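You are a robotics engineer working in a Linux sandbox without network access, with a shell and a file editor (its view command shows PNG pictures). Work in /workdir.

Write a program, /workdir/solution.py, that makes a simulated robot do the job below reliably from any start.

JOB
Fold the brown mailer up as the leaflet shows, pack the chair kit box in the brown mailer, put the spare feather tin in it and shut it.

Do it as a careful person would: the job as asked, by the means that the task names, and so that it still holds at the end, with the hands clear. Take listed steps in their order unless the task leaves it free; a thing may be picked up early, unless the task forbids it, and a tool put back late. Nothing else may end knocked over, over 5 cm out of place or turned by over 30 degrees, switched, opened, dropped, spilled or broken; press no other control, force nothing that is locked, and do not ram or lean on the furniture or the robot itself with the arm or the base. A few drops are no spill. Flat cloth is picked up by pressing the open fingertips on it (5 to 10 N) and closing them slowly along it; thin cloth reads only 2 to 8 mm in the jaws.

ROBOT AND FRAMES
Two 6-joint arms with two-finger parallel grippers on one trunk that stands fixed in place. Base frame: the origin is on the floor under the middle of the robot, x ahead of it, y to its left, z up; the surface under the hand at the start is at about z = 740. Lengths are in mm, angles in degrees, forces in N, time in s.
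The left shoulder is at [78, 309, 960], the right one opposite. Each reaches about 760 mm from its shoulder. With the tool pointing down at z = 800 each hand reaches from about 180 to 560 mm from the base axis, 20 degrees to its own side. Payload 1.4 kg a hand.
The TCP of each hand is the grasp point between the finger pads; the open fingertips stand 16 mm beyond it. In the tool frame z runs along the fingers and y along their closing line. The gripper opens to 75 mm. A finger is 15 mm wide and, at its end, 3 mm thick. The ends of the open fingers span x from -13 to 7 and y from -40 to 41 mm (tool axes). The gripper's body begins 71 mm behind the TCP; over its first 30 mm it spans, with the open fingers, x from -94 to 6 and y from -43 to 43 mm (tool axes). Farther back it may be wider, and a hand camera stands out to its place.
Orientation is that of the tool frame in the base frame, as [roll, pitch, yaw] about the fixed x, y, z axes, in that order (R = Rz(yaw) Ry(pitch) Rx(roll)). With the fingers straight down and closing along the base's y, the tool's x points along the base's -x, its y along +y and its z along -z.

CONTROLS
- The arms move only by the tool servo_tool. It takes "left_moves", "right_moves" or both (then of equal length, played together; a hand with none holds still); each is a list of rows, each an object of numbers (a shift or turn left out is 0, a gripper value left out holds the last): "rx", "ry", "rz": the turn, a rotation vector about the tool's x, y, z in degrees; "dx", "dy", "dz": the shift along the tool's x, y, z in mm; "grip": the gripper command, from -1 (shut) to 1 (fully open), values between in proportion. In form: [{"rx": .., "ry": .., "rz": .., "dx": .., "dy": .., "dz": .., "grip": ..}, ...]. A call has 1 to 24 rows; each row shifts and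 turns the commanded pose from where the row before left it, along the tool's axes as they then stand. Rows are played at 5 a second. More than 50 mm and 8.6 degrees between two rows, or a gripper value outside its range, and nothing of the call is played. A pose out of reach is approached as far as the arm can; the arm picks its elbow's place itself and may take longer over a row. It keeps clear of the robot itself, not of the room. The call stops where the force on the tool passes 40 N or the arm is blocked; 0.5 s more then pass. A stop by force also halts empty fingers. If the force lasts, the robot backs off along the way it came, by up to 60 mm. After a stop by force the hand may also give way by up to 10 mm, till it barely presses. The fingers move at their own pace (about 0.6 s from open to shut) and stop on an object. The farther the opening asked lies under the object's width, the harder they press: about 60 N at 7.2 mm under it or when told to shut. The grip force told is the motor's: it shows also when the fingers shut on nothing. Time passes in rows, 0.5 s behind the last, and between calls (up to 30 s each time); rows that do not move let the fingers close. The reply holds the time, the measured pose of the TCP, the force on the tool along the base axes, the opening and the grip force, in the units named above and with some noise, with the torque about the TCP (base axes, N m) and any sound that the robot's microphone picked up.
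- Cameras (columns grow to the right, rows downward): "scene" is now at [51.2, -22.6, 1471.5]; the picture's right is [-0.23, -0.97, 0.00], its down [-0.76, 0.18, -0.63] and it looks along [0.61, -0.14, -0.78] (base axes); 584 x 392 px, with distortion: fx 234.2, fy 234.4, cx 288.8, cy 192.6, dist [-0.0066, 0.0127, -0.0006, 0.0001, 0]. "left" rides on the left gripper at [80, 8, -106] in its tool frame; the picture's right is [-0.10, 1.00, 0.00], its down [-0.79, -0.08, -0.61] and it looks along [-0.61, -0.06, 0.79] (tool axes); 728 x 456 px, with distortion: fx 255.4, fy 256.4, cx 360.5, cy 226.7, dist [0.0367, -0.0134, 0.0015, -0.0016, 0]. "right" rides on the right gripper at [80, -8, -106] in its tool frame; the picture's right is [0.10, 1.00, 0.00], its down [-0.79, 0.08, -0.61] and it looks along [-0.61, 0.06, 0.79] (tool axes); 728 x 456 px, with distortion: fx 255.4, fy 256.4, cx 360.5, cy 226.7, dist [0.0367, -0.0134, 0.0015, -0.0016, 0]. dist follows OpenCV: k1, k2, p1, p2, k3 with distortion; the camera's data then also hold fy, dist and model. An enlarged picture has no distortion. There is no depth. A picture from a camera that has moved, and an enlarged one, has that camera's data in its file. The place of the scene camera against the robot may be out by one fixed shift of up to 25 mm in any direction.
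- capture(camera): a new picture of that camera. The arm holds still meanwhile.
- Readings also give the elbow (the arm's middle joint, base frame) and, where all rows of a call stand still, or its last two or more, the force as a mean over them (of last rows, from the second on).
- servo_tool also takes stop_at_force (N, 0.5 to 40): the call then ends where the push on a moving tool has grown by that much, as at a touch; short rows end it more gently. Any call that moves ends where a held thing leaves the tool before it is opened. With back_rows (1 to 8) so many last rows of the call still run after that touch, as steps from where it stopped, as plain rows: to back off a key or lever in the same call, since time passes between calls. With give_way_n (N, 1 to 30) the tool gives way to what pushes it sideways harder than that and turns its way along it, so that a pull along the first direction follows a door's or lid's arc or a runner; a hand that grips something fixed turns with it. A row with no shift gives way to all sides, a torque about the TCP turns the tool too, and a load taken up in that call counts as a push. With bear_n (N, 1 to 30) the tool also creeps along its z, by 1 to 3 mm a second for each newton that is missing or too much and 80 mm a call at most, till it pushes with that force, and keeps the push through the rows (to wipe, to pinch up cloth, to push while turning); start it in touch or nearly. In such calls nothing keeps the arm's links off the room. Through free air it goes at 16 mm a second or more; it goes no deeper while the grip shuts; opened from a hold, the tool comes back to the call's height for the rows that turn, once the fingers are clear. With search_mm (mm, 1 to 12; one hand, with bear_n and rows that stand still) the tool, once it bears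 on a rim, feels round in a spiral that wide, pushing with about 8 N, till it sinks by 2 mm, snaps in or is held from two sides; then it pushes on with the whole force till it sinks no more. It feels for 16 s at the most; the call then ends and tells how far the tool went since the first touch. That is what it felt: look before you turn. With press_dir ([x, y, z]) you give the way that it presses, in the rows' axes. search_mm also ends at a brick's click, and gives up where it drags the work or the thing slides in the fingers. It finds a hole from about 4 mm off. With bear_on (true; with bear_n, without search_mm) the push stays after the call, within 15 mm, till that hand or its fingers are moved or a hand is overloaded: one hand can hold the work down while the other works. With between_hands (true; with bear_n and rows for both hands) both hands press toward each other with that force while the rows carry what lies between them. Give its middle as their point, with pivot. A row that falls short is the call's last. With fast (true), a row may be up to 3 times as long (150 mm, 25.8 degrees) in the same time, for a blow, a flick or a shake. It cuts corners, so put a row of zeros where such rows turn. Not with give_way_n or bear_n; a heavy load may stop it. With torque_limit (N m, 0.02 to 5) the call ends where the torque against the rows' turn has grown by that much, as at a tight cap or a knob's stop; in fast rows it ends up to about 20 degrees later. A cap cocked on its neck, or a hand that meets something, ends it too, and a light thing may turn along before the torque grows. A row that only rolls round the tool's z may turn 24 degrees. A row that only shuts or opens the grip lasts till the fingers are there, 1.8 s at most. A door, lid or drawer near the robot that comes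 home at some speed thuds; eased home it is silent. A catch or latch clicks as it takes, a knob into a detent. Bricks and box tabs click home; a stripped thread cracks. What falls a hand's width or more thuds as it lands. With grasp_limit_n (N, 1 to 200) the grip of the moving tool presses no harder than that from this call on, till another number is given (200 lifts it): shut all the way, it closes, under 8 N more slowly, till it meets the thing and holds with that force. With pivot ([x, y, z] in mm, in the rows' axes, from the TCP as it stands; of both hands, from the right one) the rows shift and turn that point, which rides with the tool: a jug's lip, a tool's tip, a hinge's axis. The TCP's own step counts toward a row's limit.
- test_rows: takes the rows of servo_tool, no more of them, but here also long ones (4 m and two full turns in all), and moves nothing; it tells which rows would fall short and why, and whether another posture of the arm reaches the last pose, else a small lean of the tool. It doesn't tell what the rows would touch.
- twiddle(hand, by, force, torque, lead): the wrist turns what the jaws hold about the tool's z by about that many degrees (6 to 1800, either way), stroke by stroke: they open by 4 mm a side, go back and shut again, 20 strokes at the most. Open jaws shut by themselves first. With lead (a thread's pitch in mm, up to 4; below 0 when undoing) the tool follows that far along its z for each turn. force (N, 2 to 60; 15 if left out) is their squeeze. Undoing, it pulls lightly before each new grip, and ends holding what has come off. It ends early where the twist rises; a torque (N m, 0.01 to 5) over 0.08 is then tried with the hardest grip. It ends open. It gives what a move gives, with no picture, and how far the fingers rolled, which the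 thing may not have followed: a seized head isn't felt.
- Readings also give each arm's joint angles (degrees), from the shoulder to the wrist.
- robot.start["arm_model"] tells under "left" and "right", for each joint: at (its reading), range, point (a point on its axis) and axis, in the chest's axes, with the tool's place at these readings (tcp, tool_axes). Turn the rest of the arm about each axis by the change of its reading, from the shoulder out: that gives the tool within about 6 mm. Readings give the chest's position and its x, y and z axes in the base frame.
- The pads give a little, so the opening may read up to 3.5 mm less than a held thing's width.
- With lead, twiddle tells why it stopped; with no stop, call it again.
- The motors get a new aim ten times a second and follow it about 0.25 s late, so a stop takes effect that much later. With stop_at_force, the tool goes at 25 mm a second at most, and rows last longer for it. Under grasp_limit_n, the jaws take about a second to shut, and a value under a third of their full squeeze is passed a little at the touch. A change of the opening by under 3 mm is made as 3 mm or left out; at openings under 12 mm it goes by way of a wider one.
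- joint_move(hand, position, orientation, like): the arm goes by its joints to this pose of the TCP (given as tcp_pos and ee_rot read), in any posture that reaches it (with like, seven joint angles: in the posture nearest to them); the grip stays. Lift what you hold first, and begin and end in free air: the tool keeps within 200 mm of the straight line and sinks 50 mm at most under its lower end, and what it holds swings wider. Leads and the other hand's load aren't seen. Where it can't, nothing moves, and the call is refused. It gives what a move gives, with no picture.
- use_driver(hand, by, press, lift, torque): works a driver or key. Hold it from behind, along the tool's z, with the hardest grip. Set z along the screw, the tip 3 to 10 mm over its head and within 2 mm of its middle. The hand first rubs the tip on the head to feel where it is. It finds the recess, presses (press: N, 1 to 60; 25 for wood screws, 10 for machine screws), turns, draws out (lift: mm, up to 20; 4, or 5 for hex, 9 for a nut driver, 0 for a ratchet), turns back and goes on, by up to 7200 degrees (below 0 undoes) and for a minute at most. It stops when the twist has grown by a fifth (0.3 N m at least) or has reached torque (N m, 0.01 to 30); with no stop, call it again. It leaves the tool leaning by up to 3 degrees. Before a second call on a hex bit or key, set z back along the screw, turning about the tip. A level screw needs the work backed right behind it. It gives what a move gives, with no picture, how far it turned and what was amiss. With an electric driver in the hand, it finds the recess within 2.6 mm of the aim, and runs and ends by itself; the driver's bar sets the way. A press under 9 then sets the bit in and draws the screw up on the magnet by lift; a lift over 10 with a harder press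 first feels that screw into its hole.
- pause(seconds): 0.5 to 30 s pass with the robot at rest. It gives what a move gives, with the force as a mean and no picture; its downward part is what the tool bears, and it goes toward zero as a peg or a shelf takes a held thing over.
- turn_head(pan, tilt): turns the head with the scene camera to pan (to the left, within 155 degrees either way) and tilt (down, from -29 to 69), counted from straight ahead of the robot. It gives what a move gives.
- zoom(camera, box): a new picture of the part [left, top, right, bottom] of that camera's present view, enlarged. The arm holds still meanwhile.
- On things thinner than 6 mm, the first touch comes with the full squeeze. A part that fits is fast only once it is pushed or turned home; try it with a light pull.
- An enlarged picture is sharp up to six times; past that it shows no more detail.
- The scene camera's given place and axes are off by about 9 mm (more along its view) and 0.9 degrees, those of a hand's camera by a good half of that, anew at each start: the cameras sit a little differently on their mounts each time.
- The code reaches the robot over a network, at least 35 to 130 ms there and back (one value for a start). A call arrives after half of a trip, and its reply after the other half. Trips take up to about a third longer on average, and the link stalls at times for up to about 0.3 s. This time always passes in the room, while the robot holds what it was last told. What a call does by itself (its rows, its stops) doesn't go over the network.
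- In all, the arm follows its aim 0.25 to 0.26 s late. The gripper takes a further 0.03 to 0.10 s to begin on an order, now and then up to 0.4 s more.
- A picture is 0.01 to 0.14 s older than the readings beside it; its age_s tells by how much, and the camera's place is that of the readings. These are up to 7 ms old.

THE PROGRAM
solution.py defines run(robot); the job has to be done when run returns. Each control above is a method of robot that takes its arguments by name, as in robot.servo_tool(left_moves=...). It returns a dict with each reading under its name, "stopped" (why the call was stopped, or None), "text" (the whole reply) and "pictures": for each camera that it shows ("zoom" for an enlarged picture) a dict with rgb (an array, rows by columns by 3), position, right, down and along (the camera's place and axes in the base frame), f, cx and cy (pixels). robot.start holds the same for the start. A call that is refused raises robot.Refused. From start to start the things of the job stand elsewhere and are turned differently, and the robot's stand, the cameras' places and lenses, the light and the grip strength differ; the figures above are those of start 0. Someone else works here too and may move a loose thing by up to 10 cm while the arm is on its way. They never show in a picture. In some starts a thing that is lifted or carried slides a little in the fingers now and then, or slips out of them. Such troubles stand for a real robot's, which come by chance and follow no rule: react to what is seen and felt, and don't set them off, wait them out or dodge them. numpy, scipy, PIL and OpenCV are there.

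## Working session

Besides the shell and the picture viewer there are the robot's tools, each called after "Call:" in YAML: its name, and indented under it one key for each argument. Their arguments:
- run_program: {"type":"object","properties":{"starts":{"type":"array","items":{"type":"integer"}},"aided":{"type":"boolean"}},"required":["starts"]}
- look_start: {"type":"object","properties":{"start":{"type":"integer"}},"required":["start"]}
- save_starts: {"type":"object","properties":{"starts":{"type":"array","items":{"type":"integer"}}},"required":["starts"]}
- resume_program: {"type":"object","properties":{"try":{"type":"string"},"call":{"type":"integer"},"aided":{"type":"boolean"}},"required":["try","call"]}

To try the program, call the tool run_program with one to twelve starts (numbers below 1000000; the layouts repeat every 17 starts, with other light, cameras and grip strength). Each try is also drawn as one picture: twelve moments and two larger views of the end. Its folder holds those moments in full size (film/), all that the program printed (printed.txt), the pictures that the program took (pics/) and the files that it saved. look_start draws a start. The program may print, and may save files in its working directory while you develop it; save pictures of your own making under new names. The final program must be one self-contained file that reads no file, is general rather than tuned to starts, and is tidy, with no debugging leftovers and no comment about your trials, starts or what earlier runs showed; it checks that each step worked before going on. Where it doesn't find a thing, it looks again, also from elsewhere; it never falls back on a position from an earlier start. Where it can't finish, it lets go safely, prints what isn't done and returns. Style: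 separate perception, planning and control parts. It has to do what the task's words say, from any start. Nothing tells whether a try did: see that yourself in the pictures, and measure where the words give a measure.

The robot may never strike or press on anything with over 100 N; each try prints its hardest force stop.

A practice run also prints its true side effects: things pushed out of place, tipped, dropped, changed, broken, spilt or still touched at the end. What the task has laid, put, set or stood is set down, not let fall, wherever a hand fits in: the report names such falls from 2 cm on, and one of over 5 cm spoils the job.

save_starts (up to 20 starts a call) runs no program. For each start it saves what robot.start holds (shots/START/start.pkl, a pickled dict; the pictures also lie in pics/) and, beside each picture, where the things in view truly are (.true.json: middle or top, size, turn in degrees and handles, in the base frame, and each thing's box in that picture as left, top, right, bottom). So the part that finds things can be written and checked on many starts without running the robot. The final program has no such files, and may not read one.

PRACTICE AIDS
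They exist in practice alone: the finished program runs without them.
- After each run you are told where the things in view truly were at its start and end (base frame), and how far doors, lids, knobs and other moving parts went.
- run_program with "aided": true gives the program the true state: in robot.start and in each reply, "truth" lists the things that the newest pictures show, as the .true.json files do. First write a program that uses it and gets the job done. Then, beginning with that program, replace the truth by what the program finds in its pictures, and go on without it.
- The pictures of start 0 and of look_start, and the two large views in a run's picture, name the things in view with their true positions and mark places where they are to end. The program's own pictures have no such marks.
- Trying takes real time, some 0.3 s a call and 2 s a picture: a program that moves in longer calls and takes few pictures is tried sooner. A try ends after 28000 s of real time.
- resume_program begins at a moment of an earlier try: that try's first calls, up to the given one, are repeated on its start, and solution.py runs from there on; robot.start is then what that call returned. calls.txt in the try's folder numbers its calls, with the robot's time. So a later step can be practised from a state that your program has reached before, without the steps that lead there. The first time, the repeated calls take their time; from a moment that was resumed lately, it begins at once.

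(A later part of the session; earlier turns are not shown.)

```bash
cd /workdir/runs; for n in 040 042 047 049 052 065; do d=$(ls -d ${n}_* | head -1); echo "=== $d"; cut -c1-170 $d/printed.txt | sed 's/740.0\]/]/; s/t0.[0-9]//' | head -42; done
```

```text
=== 040_start5
M M[333.0, -86.0, 741.0] -104.0 t0
 r tip [1.6 1.1 2.6] cmd [-0.   0.  -4.6] F [-0.3 -0.9  4.5] w 74.9 []
 r tip [ 47.1 -18.3   3. ] cmd [ 60.  -20.   -4.6] F [-2.3 -0.   2. ] w 74.9 []
5 M[354.0, -103.0, 741.0] -102.0 t0
 r tip [ 44.5 -18.6  21.1] cmd [ 47.1 -18.3  23. ] F [ 0.5  0.6 -1.4] w 74.9 []
M M[354.0, -103.0, 741.0] -102.0 t0
 r tip [1.6 2.3 1.6] cmd [ -0.    0.  -16.3] F [ 0.5  0.6 11.2] w 74.9 []
 r tip [ 21.3 -30.1   5.9] cmd [ 30.  -60.  -16.3] F [-1.5  5.7 12.7] w 74.5 []
12 M[363.0, -128.0, 741.0] -101.0 t0
 r tip [ 17.2 -31.9  23.8] cmd [ 21.3 -30.1  25.9] F [-0.8  0.1 -2.8] w 74.9 []
M M[363.0, -131.0, 742.0] -101.0 t0
 r tip [ -64.6 -195.3    0.2] cmd [ -66. -195.   -3.] F [-1.8 -0.6  5.5] w 0.0 []
 r tip [ -63.1 -195.7    0.7] cmd [ -40. -195.   -3.] F [-4.1  0.   4.4] w 0.0 []
-40 M[363.0, -131.0, 742.0] -101.0 t0
 r tip [ -60.5 -196.3    1.1] cmd [ -20. -195.   -3.] F [-5.8 -0.6  4.5] w 0.0 []
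-20 M[363.0, -131.0, 742.0] -101.0 t0
 r tip [ -15.1 -194.5    0.8] cmd [  -0. -195.   -3.] F [-2.7 -0.3  3.9] w 0.0 []
0 M[379.0, -129.0, 742.0] -94.0 t0
M M[379.0, -129.0, 742.0] -94.0 t0
=== 042_start5
M M[379.0, -129.0, 742.0] -94.0 t0
22 w61.9>61.9>61.6 g8.0 M[379.0, -129.0, 741.0] -94.0 t0 fw=24
42 w63.0>63.0>61.6 g8.6 M[378.0, -129.0, 741.0] -94.0 t0 fw=49 rfe=1 row=1
rel M[378.0, -129.0, 742.0] -94.0 t0 fw=18 rfe=1 row=1
M M[378.0, -129.0, 742.0] -94.0 t0 fw=18 rfe=1 row=1
  >> left_still pressing with: 20
d [-5.4  3.1 -7.8]
 l tip [26.3 68.   5.3] cmd [25. 70. -3.] F [ 4.2 -2.   4.4] w 0.0 []
67.0
  >> left_still pressing with: 20
 l tip [25.9 68.3  3.9] cmd [25. 70. -3.] F [1.6 0.1 9.6] w 0.0 []
 M[378.0, -129.0, 741.0] -94.0 t0 fw=18 rfe=1 row=1
  >> left_still pressing with: 20
 r tip [-92.7 -54.1  33.5] cmd [-66.8 -33.3  49.1] F [-4.4 -2.1 -2.2] w 0.0 []
50 M[386.0, -133.0, 742.0] -91.0 t1 fw=35 rfe=1 bw=1
  >> left_still pressing with: 20
 r tip [-26.7 -36.8  63.1] cmd [-26.5 -37.6  63.8] F [-2.2 -1.5  0.1] w 0.0 []
90 M[399.0, -137.0, 741.0] -84.0 t0 fw=20 rfe=1
  >> left_still pressing with: 20
 r tip [-10.7 -45.7  41.3] cmd [ -8.9 -44.7  42.9] F [-2.3 -0.4  1.6] w 0.0 []
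130 M[399.0, -137.0, 741.0] -84.0 t0 fw=20 rfe=1
  >> left_still pressing with: 20
 r tip [-13.7 -50.8   5.3] cmd [-13.1 -51.4   3.3] F [-5.2 -1.5  4.3] w 0.0 []
170 M[399.0, -137.0, 741.0] -84.0 t0 fw=20 rfe=1
  >> left_still pressing with: 20
 r tip [-15.3 -49.5   1.3] cmd [-30.  -55.4 -26.8] F [-5.5 -3.3 30.6] w 0.0 []
200 M[399.0, -137.0, 741.0] -84.0 t0 fw=20 rfe=1
down M[399.0, -137.0, 741.0] -84.0 t0 fw=20 rfe=1
 l tip [33.3 65.5  4.3] cmd [25. 70. -3.] F [0.3 1.1 5.2] w 0.0 []
  >> left_still pressing with: 20
rel M[399.0, -137.0, 741.0] -84.0 t0 fw=20 rfe=1
  >> left_still pressing with: 20
later M[399.0, -137.0, 741.0] -84.0 t0 fw=20 rfe=1
=== 047_start5
M M[378.0, -129.0, 742.0] -94.0 t0 fw=18 rfe=1 row=1
pass 18 8.18132644081502 23.454338226688776
press r tip [-46.8 -35.1   0.4] cmd [-90.7 -65.8 -25.8] F [-1.7  2.7 20.8] w 74.2 []
(0, 21) w70.4/69.5 g6.5 [-46.1 -34.2   1. ] M[377.0, -129.0, 741.0] -94.0 t0 fw=18 rfe=1 row=1
(45, 68) w67.1/58.3 g10.9 [-43.6 -35.   -2.2] M[380.0, -129.0, 741.0] -94.0 t0 fw=65 rfe=1
rel M[380.0, -129.0, 742.0] -94.0 t0 fw=25 rfe=1
pass 24.6 10.899652911940542 32.33396884909534
press r tip [-45.8 -34.1   0. ] cmd [-88.7 -65.7 -26.5] F [-1.9  3.3 22.7] w 74.5 []
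(0, 28) w69.8/67.3 g10.6 [-44.7 -33.4   0.4] M[379.0, -129.0, 741.0] -94.0 t0 fw=25 rfe=1
(45, 77) w64.3/54.7 g9.4 [-43.1 -34.   -1.7] M[382.0, -130.0, 741.0] -94.0 t0 fw=73 rfe=1
rel M[382.0, -130.0, 742.0] -94.0 t0 fw=27 rfe=1
pass 27.2 12.187935736065661 36.134671419841105
press r tip [-44.8 -34.3   0.3] cmd [-87.9 -65.4 -27. ] F [-2.5  1.4 23.6] w 74.5 []
(0, 30) w70.0/65.9 g14.7 [-43.9 -34.3   0.5] M[382.0, -130.0, 741.0] -94.0 t0 fw=27 rfe=1 row=1
(45, 81) w62.7/54.0 g9.3 [-42.4 -34.4  -2.3] M[384.0, -130.0, 741.0] -94.0 t0 fw=76 rfe=1 row=1
rel M[384.0, -130.0, 742.0] -94.0 t0 fw=28 rfe=1 row=1
pass 28.2 12.715275615775504 37.65277841224798
press r tip [-41.8 -33.3   0.7] cmd [-87.7 -65.4 -27.4] F [-1.4  0.8 22. ] w 74.9 []
(0, 31) w69.9/67.7 g11.4 [-41.  -33.3   0.8] M[384.0, -130.0, 741.0] -94.0 t0 fw=29 rfe=1 row=1
(45, 83) w61.7/52.9 g10.0 [-40.9 -34.4  -2.1] M[388.0, -131.0, 741.0] -94.0 t0 fw=77 rfe=1
rel M[388.0, -131.0, 742.0] -94.0 t0 fw=36 rfe=1
pass 36.1 17.480657546628017 51.202091878996356
press r tip [-38.9 -34.7  -0.1] cmd [-84.3 -65.  -28.7] F [-1.1  0.7 22.8] w 74.9 []
(45, 96) w54.8/40.3 g0.1 [-32.  -33.5  -4.6] M[387.0, -131.0, 741.0] -94.0 t0 fw=103 rfe=1 row=1
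(45, 135) w13.9/3.2 g9.1 [-41.4 -35.5  -4.4] M[386.0, -131.0, 741.0] -94.0 t0 fw=135 rfe=-1 lfe=-1
(45, 160) w6.6/3.2 g8.3 [-44.1 -35.5  -2.1] M[386.0, -131.0, 741.0] -94.0 t0 fw=135 rfe=-1 lfe=-1
rel M[388.0, -131.0, 742.0] -94.0 t0 fw=73 rfe=-1 lfe=-1
end M[388.0, -131.0, 742.0] -94.0 t0 fw=73 rfe=-1 lfe=-1
=== 049_start5
M M[388.0, -131.0, 742.0] -94.0 t0 fw=73 rfe=-1 lfe=-1
press r tip [-12.5 -34.7  -0.4] cmd [-61.5 -64.1 -33.1] F [-1.3  1.3 21.5] w 74.5 []
(32, 135) w31.9/24.1 g2.7 [-12.2 -35.   -1.6] M[387.0, -131.0, 741.0] -94.0 t0 fw=133 rfe=-1 row=1 lfe=-1
(32, 162) w17.7/9.7 g0.1 [-35.8 -38.6  -2. ] M[386.0, -132.0, 741.0] -94.0 t0 fw=126 rfe=-1 row=1 lfe=-1
rel M[389.0, -132.0, 742.0] -94.0 t0 fw=75 rfe=-1 lfe=-1
clamp l tip [-61.9  44.4  33.5] cmd [-62.9  45.   32. ] F [ 1.2 -1.6  0.1] w 2.2 []
lifted M[377.0, -128.0, 774.0] -93.0 t7 fw=64 lfe=-1 rfe=-1
rod M[377.0, -128.0, 774.0] -93.0 t7 fw=64 lfe=-1 l=1 rfe=-1
set M[378.0, -133.0, 742.0] -94.0 t0 lfe=-1 fw=75 l=0
hold l tip [-2.6 12.3  2. ] cmd [-27.8  47.  -64.9] F [-1.3  6.  20.9] w 0.0 []
held M[378.0, -134.0, 741.0] -94.0 t0 fw=75 lfe=-1 rfe=-1
 r tip [148.7 -79.1  78.1] cmd [149.2 -78.4  82.5] F [ 1.2 -0.1 -1.6] w 0.0 []
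40 M[378.0, -134.0, 741.0] -94.0 t0 fw=75 lfe=-1 rfe=-1
 r tip [ 60.8 -68.  122.9] cmd [ 60.8 -67.8 124.8] F [ 4.1 -1.5 -3.4] w 0.0 []
86 M[378.0, -134.0, 741.0] -94.0 t0 fw=75 lfe=-1 rfe=-1
back M[378.0, -134.0, 741.0] -94.0 t0 fw=75 lfe=-1 rfe=-1
=== 052_start5
lifted M[336.0, -137.0, 807.0] -89.0 t18 fw=70 lfe=-1 low=2 l=1 lwt=1 bw=1 liw=1 rfe=-1
rod M[336.0, -137.0, 807.0] -89.0 t18 fw=70 lfe=-1 l=1 low=2 lwt=1 bw=1 liw=1 rfe=-1 llwg=2
set M[342.0, -142.0, 765.0] -89.0 t15 fw=75 lfe=-1 rlwg=4 l=1 low=2 lwt=1 bw=1 rbe=-1 liw=1 rfe=-1 llwg=1
hold l tip [-18.   18.5   1.4] cmd [-40.1  58.7 -63.4] F [-1.9  5.  24.3] w 0.0 []
held M[347.0, -142.0, 741.0] -88.0 t0 fw=75 tf=0 rlwg=14 lfe=-1 bw=9 l=7 lwt=1 rfe=-1 row=1 rbe=1 liw=0
 r tip [203.  -52.9 119.9] cmd [198.5 -45.2 131. ] F [ 9.  -4.5 -6.3] w 0.0 []
50 M[348.0, -142.0, 741.0] -87.0 t0 fw=75 tf=1 rlwg=14 bw=40 l=11 lfe=-1 lwt=1 rfe=-1 rbe=1 row=1 liw=0
 r tip [108.3 -49.9 166.6] cmd [103.3 -45.7 170.1] F [ 5.6 -4.  -0.7] w 0.0 []
80 M[349.0, -142.0, 741.0] -87.0 t0 fw=75 tf=1 rlwg=14 bw=74 l=9 lfe=-1 lwt=1 rfe=-1 rbe=1 llwg=1 row=1
back M[349.0, -142.0, 741.0] -87.0 t0 fw=75 tf=1 rlwg=14 bw=35 lfe=-1 l=2 lwt=1 rfe=-1 row=1 rbe=1 liw=0
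free M[348.0, -142.0, 741.0] -87.0 t0 tf=1 fw=75 rlwg=14 l=2 lfe=-1 bw=35 rfe=-1 rbe=1 lwt=1 row=1 llwg=1
hold l tip [ -2.6 157.2  -0.3] cmd [-29.7 196.7 -60.4] F [ 2.1  9.8 25.7] w 0.0 []
 r tip [106.7 -46.9 167.8] cmd [103.3 -45.8 170.1] F [ 1.1  0.8 -2.4] w 0.0 []
80 M[347.0, -141.0, 746.0] -87.0 t3 lwt=1 low=3 liw=0 lbe=-1 rlwg=14 lfe=-1 tf=1 l=7 llwg=1 rbe=1 bw=74 fw=75
 r tip [-24.6 -60.  143.4] cmd [-29.4 -61.  143.1] F [ 6.5 -2.2 -1.4] w 0.0 []
120 M[340.0, -144.0, 741.0] -89.0 t0 lwt=1 liw=0 lbe=-1 rlwg=14 lfe=-1 tf=1 l=6 llwg=1 rfe=-1 rbe=1 fw=75 bw=114
 r tip [-17.  -48.4  53.5] cmd [-37.2 -56.6  37.7] F [ 3.1 -1.9  7.1] w 0.0 []
156 M[340.0, -144.0, 741.0] -89.0 t0 lwt=1 liw=0 lbe=-6 l=9 rlwg=14 lfe=-1 bw=140 llwg=1 fw=75 rbe=-6 rfe=-1
back M[339.0, -145.0, 741.0] -90.0 t0 lwt=1 liw=0 lbe=-1 lfe=-1 rlwg=14 tf=1 llwg=1 l=1 rbe=-1 fw=75 bw=70
=== 065_start5
 r tip [ -8.4 -47.5  51.6] cmd [-27.3 -57.   38.3] F [ 3.5 -1.   5.1] w 0.0 []
150 M[340.0, -144.0, 741.0] -89.0 t0 lwt=1 liw=0 lbe=-10 l=8 rlwg=14 lfe=-1 bw=141 fw=75 llwg=1 rbe=-10 rfe=-1
 r tip [-11.1 -47.2  45.3] cmd [-27.6 -58.7  21. ] F [-0.8 -3.1 12.4] w 0.0 []
158 M[340.0, -144.0, 741.0] -89.0 t0 lwt=1 liw=0 lbe=-17 l=12 rlwg=10 bw=145 lfe=-1 fw=72 llwg=1 rbe=-17 rfe=-1
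 r tip [-12.1 -46.3  39.5] cmd [-26.3 -60.7   6.7] F [-1.  -6.1 19.9] w 0.0 []
166 M[340.0, -144.0, 741.0] -89.0 t0 lwt=1 liw=0 lbe=-24 l=13 rlwg=7 bw=148 llwg=1 lfe=-1 fw=62 rbe=-24 rfe=-1
 r tip [-13.7 -46.3  35.2] cmd [-27.1 -63.7  -5.1] F [-0.  -5.8 23.4] w 0.0 []
172 M[340.0, -144.0, 741.0] -89.0 t0 lwt=1 liw=0 lbe=-32 l=15 rlwg=7 bw=150 llwg=1 rbe=-32 fw=52 lfe=-1 rfe=-1
held M[340.0, -144.0, 741.0] -89.0 t0 lwt=1 liw=0 lbe=-58 l=7 rlwg=7 bw=157 rbe=-58 llwg=1 fw=46 lfe=-1 rfe=-1
back M[339.0, -145.0, 741.0] -89.0 t0 lwt=1 liw=0 lbe=-29 lfe=-1 rlwg=11 llwg=1 tf=1 l=2 rbe=-29 bw=91 fw=59
10s M[339.0, -145.0, 741.0] -89.0 t0 lwt=1 liw=0 lbe=-29 lfe=-1 rlwg=11 llwg=1 tf=1 l=2 rbe=-29 bw=91 fw=59
```

```bash
cd /workdir/runs; for n in 072 075 076 077 080 085 089 090 091; do d=$(ls -d ${n}_* | head -1); echo "=== $d"; sed -E 's/, 74[0-9].0\]/]/; s/ [a-z]+=-?[0-3]( |$)/ /g; s/ [a-z]+=-?[0-3]( |$)/ /g; s/ (rfe|rbe|lfe|row|low)=(8[5-9]|9[0-3])//g; s/\.0//g' $d/printed.txt | cut -c1-135 | grep -v '^ r tip\|^ l tip' | head -24; done
```

```text
=== 072_start5
held M[368, -147] -89 t0 fw=90 rlwg=11 bw=85 lbe=-29 liw=0 rbe=-29 
start M[368, -147] -89 t0 fw=90 bw=85 lbe=-29 rbe=-29 
ear M[370, -146] -88 t0 rfe=149 fw=90 rbe=-29 bw=84 rlwg=11 lbe=-29 
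back M[369, -146] -88 t0 fw=90 rlwg=11 bw=84 rbe=-29 lbe=-29 
start M[369, -146] -88 t0 rbe=-29 fw=90 rlwg=11 bw=84 lbe=-29 
ear M[369, -146] -89 t0 rbe=148 fw=90 bw=77 rlwg=11 lbe=-29
back M[369, -146] -89 t0 fw=90 rlwg=11 bw=77 lbe=-29 
reset M[368, -147] -89 t0 rlwg=11 fw=90 bw=93 lbe=-29 
back M[368, -147] -89 t0 fw=90 rlwg=11 bw=91 lbe=-29
tipped M[367, -142] -89 t2 fw=88 rlwg=11 bw=90 lbe=-29
in r tip [  -6.4 -226.5    3.5] cmd [  -8. -221.    9.] F [ 1.6 -5.1 -1.2] w 0 []
down M[369, -137] -88 t0 fw=91 bw=88 lbe=-29
w30 r tip [-13.2 -97.2  78.7] cmd [-22.4 -91.1  72.2] F [-0.5 -6.3  3. ] w 30.2 []
(90, 40) M[369, -137] -88 t0 rwt=29 riw=12 fw=91 rlwg=16 bw=82 lbe=-29 
w46 r tip [-13.7 -93.6  53.4] cmd [-24.6 -99.4  42.7] F [ 0.5 -0.7  2.2] w 47.2 []
(90, 100) M[369, -137] -88 t0 rwt=83 riw=15 fw=91 rlwg=16 bw=82 lbe=-29 
w31 r tip [-12.7 -90.8  48.8] cmd [-20.2 -93.6  43.4] F [ 3.5 -2.4  1.4] w 33.1 []
(89, 122) M[369, -137] -88 t0 rwt=87 riw=40 fw=91 rlwg=16 bw=83 lbe=-29
  >> stopped in row 3 (right hand): the held thing left the tool; the commanded pose is now the measured one
STOP
=== 075_start5
held M[370, -138] -88 t0 rwt=88 riw=66 fw=91 rlwg=16 bw=83 lbe=-29
low M[371, -137] -88 t0 riw=65 rwt=89 fw=91 bw=83 rlwg=16 lbe=-29
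w26 g1 M[370, -137] -88 t0 riw=74 rwt=90 fw=91 bw=83 rlwg=16 lbe=-29
w18 g6 M[371, -136] -88 t0 riw=100 rwt=73 fw=91 rlwg=16 bw=83 lbe=-29
w13 g4 M[371, -136] -88 t0 riw=106 rwt=70 fw=91 rlwg=16 bw=83 lbe=-29
w9 g4 M[371, -136] -88 t0 riw=110 rwt=70 fw=91 rlwg=16 bw=83 lbe=-29
13 M[371, -136] -88 t0 riw=109 rwt=70 fw=91 rlwg=16 bw=83 lbe=-29
open M[371, -136] -88 t0 riw=101 rwt=69 fw=91 rlwg=16 bw=83 lbe=-29
=== 076_start5
held M[371, -136] -88 t0 riw=110 rwt=70 fw=91 rlwg=16 bw=83 lbe=-29
sq g31 M[371, -136] -88 t0 riw=110 rwt=70 fw=91 rlwg=16 bw=83 lbe=-29
5 g34 R[-3.2 -0.3 -0.2] M[371, -136] -88 t0 riw=107 rwt=73 fw=91 rlwg=16 bw=83 lbe=-29
10 g9 R[-8.1 -0.4 -0.5] M[371, -136] -87 t0 riw=104 rwt=76 fw=91 rlwg=16 bw=83 lbe=-29
15 g10 R[-13.1  -0.4  -0.9] M[371, -136] -87 t0 riw=101 rwt=79 fw=91 rlwg=16 bw=83 lbe=-29
  >> heard: click
20 g6 R[-16.   -0.4  -0.4] M[372, -135] -87 t0 riw=100 rwt=80 fw=91 rlwg=16 bw=86 lbe=-29
open M[371, -136] -87 t0 riw=100 rwt=80 fw=91 rlwg=16 bw=88 lbe=-29 
=== 077_start5
held M[371, -136] -87 t0 riw=100 rwt=80 fw=91 rlwg=16 bw=88 lbe=-29 
free M[371, -136] -88 t1 riw=99 rwt=82 rlwg=16 fw=91 bw=88 lbe=-29
ear M[373, -137] -88 t1 riw=98 lfe=150 rwt=82 lbe=-29 fw=90 rlwg=16 bw=89
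back M[373, -137] -88 t1 riw=98 rwt=82 rlwg=16 fw=90 lbe=-29
ear M[366, -134] -84 t2 riw=98 lbe=-140 rwt=83 bw=89 rlwg=16 fw=90 
back M[368, -134] -85 t2 riw=98 rwt=83 lbe=-81 rlwg=16 fw=90 bw=89
tipped M[365, -135, 755] -86 t6 riw=98 rwt=83 lbe=-81 rlwg=16 fw=90 bw=89
in l tip [ -8.3 221.5   9.5] cmd [ -8. 221.   9.] F [-1.   1.2  1.4] w 0 []
down M[370, -136] -87 t2 riw=98 rwt=83 rlwg=16 low=5 fw=90 bw=89
w30 l tip [-10.9 100.9  71.3] cmd [-21.1  96.1  69.6] F [3.1 2.2 0.5] w 29.5 []
(90, 40) M[372, -139] -87 t0 riw=98 lwt=27 rwt=82 liw=10 rlwg=16 lbe=-81 fw=90
w46 l tip [-11.4  98.   50.1] cmd [-26.4 114.7  29.1] F [-2.4  2.6  5.4] w 44.6 []
(90, 100) M[372, -140] -88 t0 riw=98 lwt=99 rwt=82 lfe=94 liw=9 rlwg=16 lbe=-81 fw=90
w23 l tip [-9.  88.7 48.2] cmd [-14.   90.9  37.5] F [-5.2  7.7  6. ] w 25.6 []
(89, 145) M[372, -140] -88 t0 riw=98 lwt=100 rwt=82 liw=37 rlwg=16 lbe=-81 fw=90
low M[373, -140] -88 t0 liw=50 riw=98 rwt=82 lwt=100 lbe=-81 rlwg=16 fw=90 bw=89
in M[373, -140] -88 t0 liw=109 riw=98 rwt=82 lwt=71 lbe=-81 rlwg=16 fw=90
  >> heard: click
rolled M[374, -141] -88 t1 liw=98 riw=97 rwt=84 lwt=82 lbe=-81 rlwg=16 fw=90 
open M[373, -140] -88 t0 riw=97 liw=97 rwt=83 lwt=82 lbe=-81 rlwg=16 fw=90
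=== 080_start5
up M[373, -140] -88 t0 riw=97 rwt=83 lwt=82 liw=97 rlwg=16 fw=90 bw=89
clamp M[373, -140] -88 t0 riw=97 rwt=83 rlwg=16 fw=90 bw=89 lwt=82 lbe=-81
(-30, 45) M[375, -140] -88 t0 riw=97 rwt=83 tf=25 l=-8 fw=90 rlwg=16 bw=83 lwt=82 lbe=-81
(-55, 100) M[376, -140] -89 t0 riw=97 rwt=83 tf=90 l=-38 fw=90 bw=82 rlwg=16 lbe=-80 lwt=82
(-62, 135) M[376, -141] -89 t0 riw=97 rwt=83 tf=127 l=-45 fw=90 lbe=-80 bw=82 rlwg=16 lwt=82
open M[376, -141] -89 t0 riw=97 rwt=83 tf=74 l=-24 fw=90 rlwg=16 bw=87 lwt=82 lbe=-79
off M[376, -141] -89 t0 riw=97 rwt=83 fw=90 rlwg=16 tf=74 bw=87 l=-24 lwt=82 liw=97
=== 085_start5
s M[376, -141] -89 t0 riw=97 rwt=83 fw=90 rlwg=16 tf=74 bw=87 l=-24 lwt=82
s M[360, -84] -73 t0 rwt=82 rlwg=16 riw=97 tf=73 fw=90 l=-24 bw=88
got l tip [147.1 290.4   6. ] cmd [146.2 289.9   6. ] F [-0.2  0.5 -0.4] w 44.6 []
up l tip [144.9 292.3  32.7] cmd [146.2 289.9  36. ] F [ 3.5 -2.4 -4. ] w 44.6 []
over M[360, -84] -73 t0 l=-24 rwt=82 fw=90 bw=88 tf=73 riw=97 rlwg=16 lwt=82 liw=97
down l tip [ -0.6 -24.3   7.6] cmd [ -0. -24.   7.] F [ 0.8 -2.4  1.3] w 44.6 []
put M[360, -84] -73 t0 l=-24 rwt=82 tf=73 fw=90 bw=88 riw=97 rlwg=16 lwt=82 liw=97
  >> left hand out of reach, approached as far as the arm can: row 2 (row 2: the arm would meet the robot's body; short by 14 mm and 0 
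short
=== 089_start5
s M[360, -84] -73 t0 l=-24 rwt=82 tf=73 fw=90 bw=88 riw=97 rlwg=16 lwt=82 liw=97
got l tip [-72.8 224.9   3.4] cmd [-73.6 224.3   6. ] F [-0.2 -0.1 -0.2] w 44.3 []
up l tip [-74.7 226.5  32.2] cmd [-73.6 224.3  36. ] F [ 0.4  0.4 -1.3] w 44.3 []
over M[360, -84] -73 t0 lwt=82 liw=97 l=-23 bw=88 fw=90 tf=70 lbe=-79 rwt=82 riw=97
down l tip [ 0.8 54.5  6.8] cmd [-0. 56.  7.] F [ 1.4 -3.3 -0.5] w 44.3 []
put M[361, -84] -72 t0 lwt=82 liw=97 l=-24 tf=67 bw=88 fw=90 lbe=-79 rwt=82 riw=97
packed M[361, -84] -72 t0 rwt=82 rlwg=16 riw=97 tf=67 fw=90 l=-24 bw=88
[{'name': 'chair kit box', 'centre': [367, -108, 754], 'size': [105, 46, 22], 'yaw': 107, 'tilt': 0, 'foot_top_z': [743, 765]}, {'name'
h M[360, -82] -72 t1 riw=97 rwt=83 rlwg=16 fw=90 bw=88 l=-24 tf=67 liw=97 lwt=82
at M[361, -82] -73 t1 riw=97 rwt=84 lbe=-79 rlwg=16 fw=90 lwt=82 bw=88
w M[360, -83] -72 t1 riw=96 rwt=84 llwg=14 lwt=82 lbe=-79 rlwg=8 fw=90 liw=97
w M[359, -83] -72 t2 riw=96 rwt=84 llwg=46 lwt=82 rlwg=9 liw=97 lbe=-79 fw=90
w M[361, -83] -72 t2 riw=96 rwt=84 llwg=106 lwt=82 rlwg=11 liw=97 lbe=-79 l=-25
w M[363, -83] -73 t0 riw=97 llwg=172 rwt=83 l=-35 lwt=82 lbe=-79 tf=67 liw=97 fw=90
back M[363, -83] -74 t0 riw=97 rwt=84 rlwg=11 fw=90 bw=87 llwg=101 lwt=82 l=-24
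swap M[365, -84] -73 t0 lwt=83 liw=97 rwt=83 riw=97 llwg=88 lbe=-79 fw=90 rlwg=11
at M[366, -84] -73 t0 lwt=83 liw=97 rlwg=11 llwg=88 lbe=-79 rwt=83 fw=90 bw=85
w M[366, -84] -73 t0 lwt=83 liw=97 rlwg=35 rwt=83 llwg=88 lbe=-79 fw=90 riw=97
w M[366, -84] -73 t0 lwt=83 liw=97 rlwg=23 rwt=83 llwg=88 lbe=-79 riw=97
w M[366, -84] -73 t0 lwt=83 liw=97 rlwg=23 rwt=83 llwg=88 lbe=-79 l=-25 tf=67 riw=97
w M[366, -84] -73 t0 lwt=83 liw=97 rlwg=23 l=-25 tf=67 llwg=88 lbe=-79 rwt=83 bw=85
back M[366, -84] -73 t0 lwt=83 liw=97 llwg=88 lbe=-79 fw=90 rlwg=23 bw=85 rwt=83 l=-25
end M[375, -89] -72 t0 rlwg=23 rwt=83 riw=97 tf=67 l=-24 fw=90 bw=88 llwg=97 lwt=84
=== 090_start5
s M[363, -83] -74 t0 riw=97 rwt=84 rlwg=11 fw=90 bw=87 llwg=101 lwt=82 l=-24
swap M[364, -84] -73 t0 rwt=82 fw=90 liw=97 lwt=82 riw=97 rlwg=11 bw=88
at M[364, -84] -73 t0 rlwg=12 fw=90 liw=97 lwt=82 rwt=82 bw=88 riw=97 llwg=101
w M[364, -84] -73 t0 rlwg=28 fw=90 liw=97 lwt=82 rwt=82 riw=97 bw=90 llwg=101
w M[364, -84] -73 t1 rlwg=52 fw=91 liw=97 lwt=82 rwt=82 riw=97 bw=91 llwg=100
w M[364, -84] -73 t0 rlwg=111 fw=90 liw=97 lwt=82 rwt=82 l=-23 tf=67 riw=97
w M[364, -83] -73 t0 rlwg=172 fw=90 liw=97 l=-31 lwt=82 tf=67 rwt=82 bw=86 riw=97
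back M[364, -83] -73 t0 fw=90 liw=97 lwt=82 rlwg=100 bw=88 rwt=82 llwg=100 lbe=-79 riw=97
end M[370, -91] -73 t0 lwt=82 liw=97 fw=91 llwg=100 l=-24 bw=88 lbe=-79 tf=67 rwt=82 riw=97
Traceback (most recent call last):
  File "solution.py", line 643, in run
    drop_front(B,L);B.look('end');updM(B);B.save();shut(B,L)
                                                   ~~~~^^^^^
  File "solution.py", line 486, in shut
    p,R,w=G[0][0];travel(B,h,p+35*Z,R,w);last=w
                  ~~~~~~^^^^^^^^^^^^^^^^
  File "solution.py", line 610, in travel
    qa=ik(h,*B.cmd[h]);C=B.tocmd(h,(np.array(p,float),R));qb=ik(h,*C);rng=np.random.default_rng(0);wm=max(w,B.r[h+'_width'])
                         ~~~~~~~^^^^^^^^^^^^^^^^^^^^^^^^^
  File "solution.py", line 130, in tocmd
=== 091_start5
s M[370, -91] -73 t0 lwt=82 liw=97 fw=91 llwg=100 l=-24 bw=88 lbe=-79 tf=67 rwt=82 riw=97
end M[340, -50] -73 t0 lwt=83 fw=90 liw=97 llwg=100 l=-24 bw=88 tf=67 lbe=-79 rwt=82 rlwg=100
g0 M[340, -50] -73 t0 tf=108 llwg=100 rlwg=100 bw=91 lwt=83 rwt=82 liw=97 lbe=-79 fw=90
g1 M[341, -50] -73 t0 tf=115 l=27 llwg=100 rlwg=100 lwt=83 fw=90 bw=91 rwt=82 liw=97 riw=97
g2 M[342, -50] -73 t0 tf=115 l=57 fw=90 llwg=100 lwt=83 rlwg=100 bw=91 liw=97 rwt=82 riw=97
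g3 M[343, -51] -73 t0 tf=113 l=70 fw=90 llwg=100 lwt=83 bw=91 rlwg=100 liw=97 rwt=82 riw=97
g4 M[344, -49] -73 t0 tf=100 fw=90 l=78 llwg=100 lwt=83 liw=97 bw=91 rlwg=100 rwt=82 riw=97
g5 M[343, -49] -73 t0 fw=89 tf=88 l=92 llwg=100 lwt=83 liw=97 bw=91 rlwg=100 rwt=82 riw=97
press M[343, -49] -73 t0 fw=89 tf=88 l=92 llwg=100 lwt=83 liw=97 bw=91 rlwg=100 rwt=82 riw=97
off M[343, -49] -73 t0 l=92 fw=89 tf=88 lwt=83 rwt=82 llwg=100 rlwg=100 liw=97 bw=91 riw=97
```

```bash
cd /workdir; awk '/^def run\(/{p=1} p' runs/092_start17/solution.py | head -50; grep -n "^def frame" -A3 work/base.py; cat work/lib.py | head; python3 - <<'E'
import pickle
L=pickle.load(open('work/lay.pkl','rb'));print(L[0]);print(L[16])
E
head -c 1500 runs/091_start5/calls.txt; ls runs/091_start5
```

```text
def run(robot):
    B=Bot(robot);P={}
    for h in SIDE:
        p,R=B.cmd[h];q=p-[60,300*SIDE[h],0];r=np.hypot(*q[:2]);p1=np.r_[[60,300*SIDE[h]]+q[:2]*min(1,270/r),max(p[2],990)]
        a=ik(h,p1,R);b=ik(h,np.array([215,520*SIDE[h],1000.]),rot(Z,55*SIDE[h])@DOWN)
        P[h]=interp(B.cmd[h],(p1,R),n=5)+[fk(h,a+(b-a)*k/19) for k in range(1,20)]
    B.play(P)
    robot.turn_head(pan=0,tilt=60)
    sc=B.shot('scene')
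    for c,w in (([450,-200,740],400),([480,220,800],400)):
        k=w*sc['f']/800;c=project(sc,np.array(c,float))[0];B.shot('scene',[c[0]-k,c[1]-k*.67,c[0]+k,c[1]+k*.67])
    B.save()
9:def frame(z,x):
10-    z=unit(z); x=np.asarray(x,float); x=unit(x-z*(x@z)); return np.c_[x,np.cross(z,x),z]
11-X,Y,Z=np.eye(3)
12-DOWN=frame(-Z,-X)
import numpy as np, cv2, pickle
from scipy.spatial.transform import Rotation as Rot
np.set_printoptions(precision=1,suppress=True,linewidth=170)
def unit(v):
    v=np.asarray(v,float); return v/np.linalg.norm(v)
def rot(axis,deg): return Rot.from_rotvec(unit(axis)*np.radians(deg)).as_matrix()
def rpy(a): return Rot.from_euler('xyz',a,degrees=True).as_matrix()
def rvec(R): return np.degrees(Rot.from_matrix(R).as_rotvec())
def frame(z,x):
    z=unit(z); x=np.asarray(x,float); x=unit(x-z*(x@z)); return np.c_[x,np.cross(z,x),z]
{'blank': array([ 408., -193.,  -10.]), 'leaflet': array([616., 230.,   2.]), 'table': array([ 305., -605.]), 'kit': array([512., 184., -18.]), 'tin': array([347.,  88.,   0.])}
{'blank': array([ 348., -336.,   44.]), 'leaflet': array([478.,  58.,  -8.]), 'table': array([ 205., -650.]), 'kit': array([364., 134., -43.]), 'tin': array([375.,  30.,   0.])}
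1 1.6 s servo_tool
2 1.7 s capture
3 2.5 s servo_tool
4 3.8 s servo_tool
5 5.8 s servo_tool
6 5.9 s capture
7 6.9 s servo_tool
8 7.0 s capture
9 7.8 s servo_tool
10 9.7 s servo_tool
11 11.7 s servo_tool
12 11.8 s capture
13 13.0 s servo_tool
14 13.1 s capture
15 15.2 s servo_tool
16 16.0 s servo_tool
17 17.2 s servo_tool
18 18.6 s servo_tool
19 18.7 s capture
20 19.9 s servo_tool
21 20.1 s capture
22 21.3 s servo_tool
23 21.4 s capture
24 22.6 s servo_tool
25 22.7 s capture
26 22.8 s capture
27 26.1 s servo_tool
28 26.9 s servo_tool
29 28.5 s servo_tool
30 30.3 s servo_tool
31 36.1 s servo_tool
32 38.6 s servo_tool
33 38.7 s capture
34 39.7 s servo_tool
35 41.1 s servo_tool
36 42.8 s servo_tool
37 44.9 s servo_tool
38 50.7 s servo_tool
39 54.6 s servo_tool
40 54.7 s capture
41 55.7 s servo_tool
42 57.7 s servo_tool
43 59.0 s servo_tool
44 59.0 s capture
45 59.2 s capture
46 60.2 s servo_tool
47 63.4 s servo_tool
48 64.5 s servo_tool
49 64.5 s capture
50 67.2 s servo_tool
51 67.3 s capture
52 69.7 s servo_tool
53 70.9 s servo_tool
54 71.0 s capture
55 71.8 s servo_tool
56 75.0 s servo_tool
57 76.0 s servo_tool
58 76.2 s capture
59 78.9 s servo_tool
60 79.0 s capture
61 81.3 s servo_tool
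62 82.5 s servo_tool
63 82.7 s capture
64 83.5 s servo_tool
65 86.7 s servo_tool
66 87.7 s servo_tool
67 87.8 s capture
68 90.5 s servo_tool
69 90.6 s capture
70 92.8 s servo_tool
71 94.1 s servo_tool
72 94.2 s capture
73 95.0 s servo_tool
74 98.4 s servo_tool
75 99.4 s servo_tool
76 99.5 s capcalls.txt
film
film.png
log.pkl
pics
printed.txt
solution.py
trace.pkl
```

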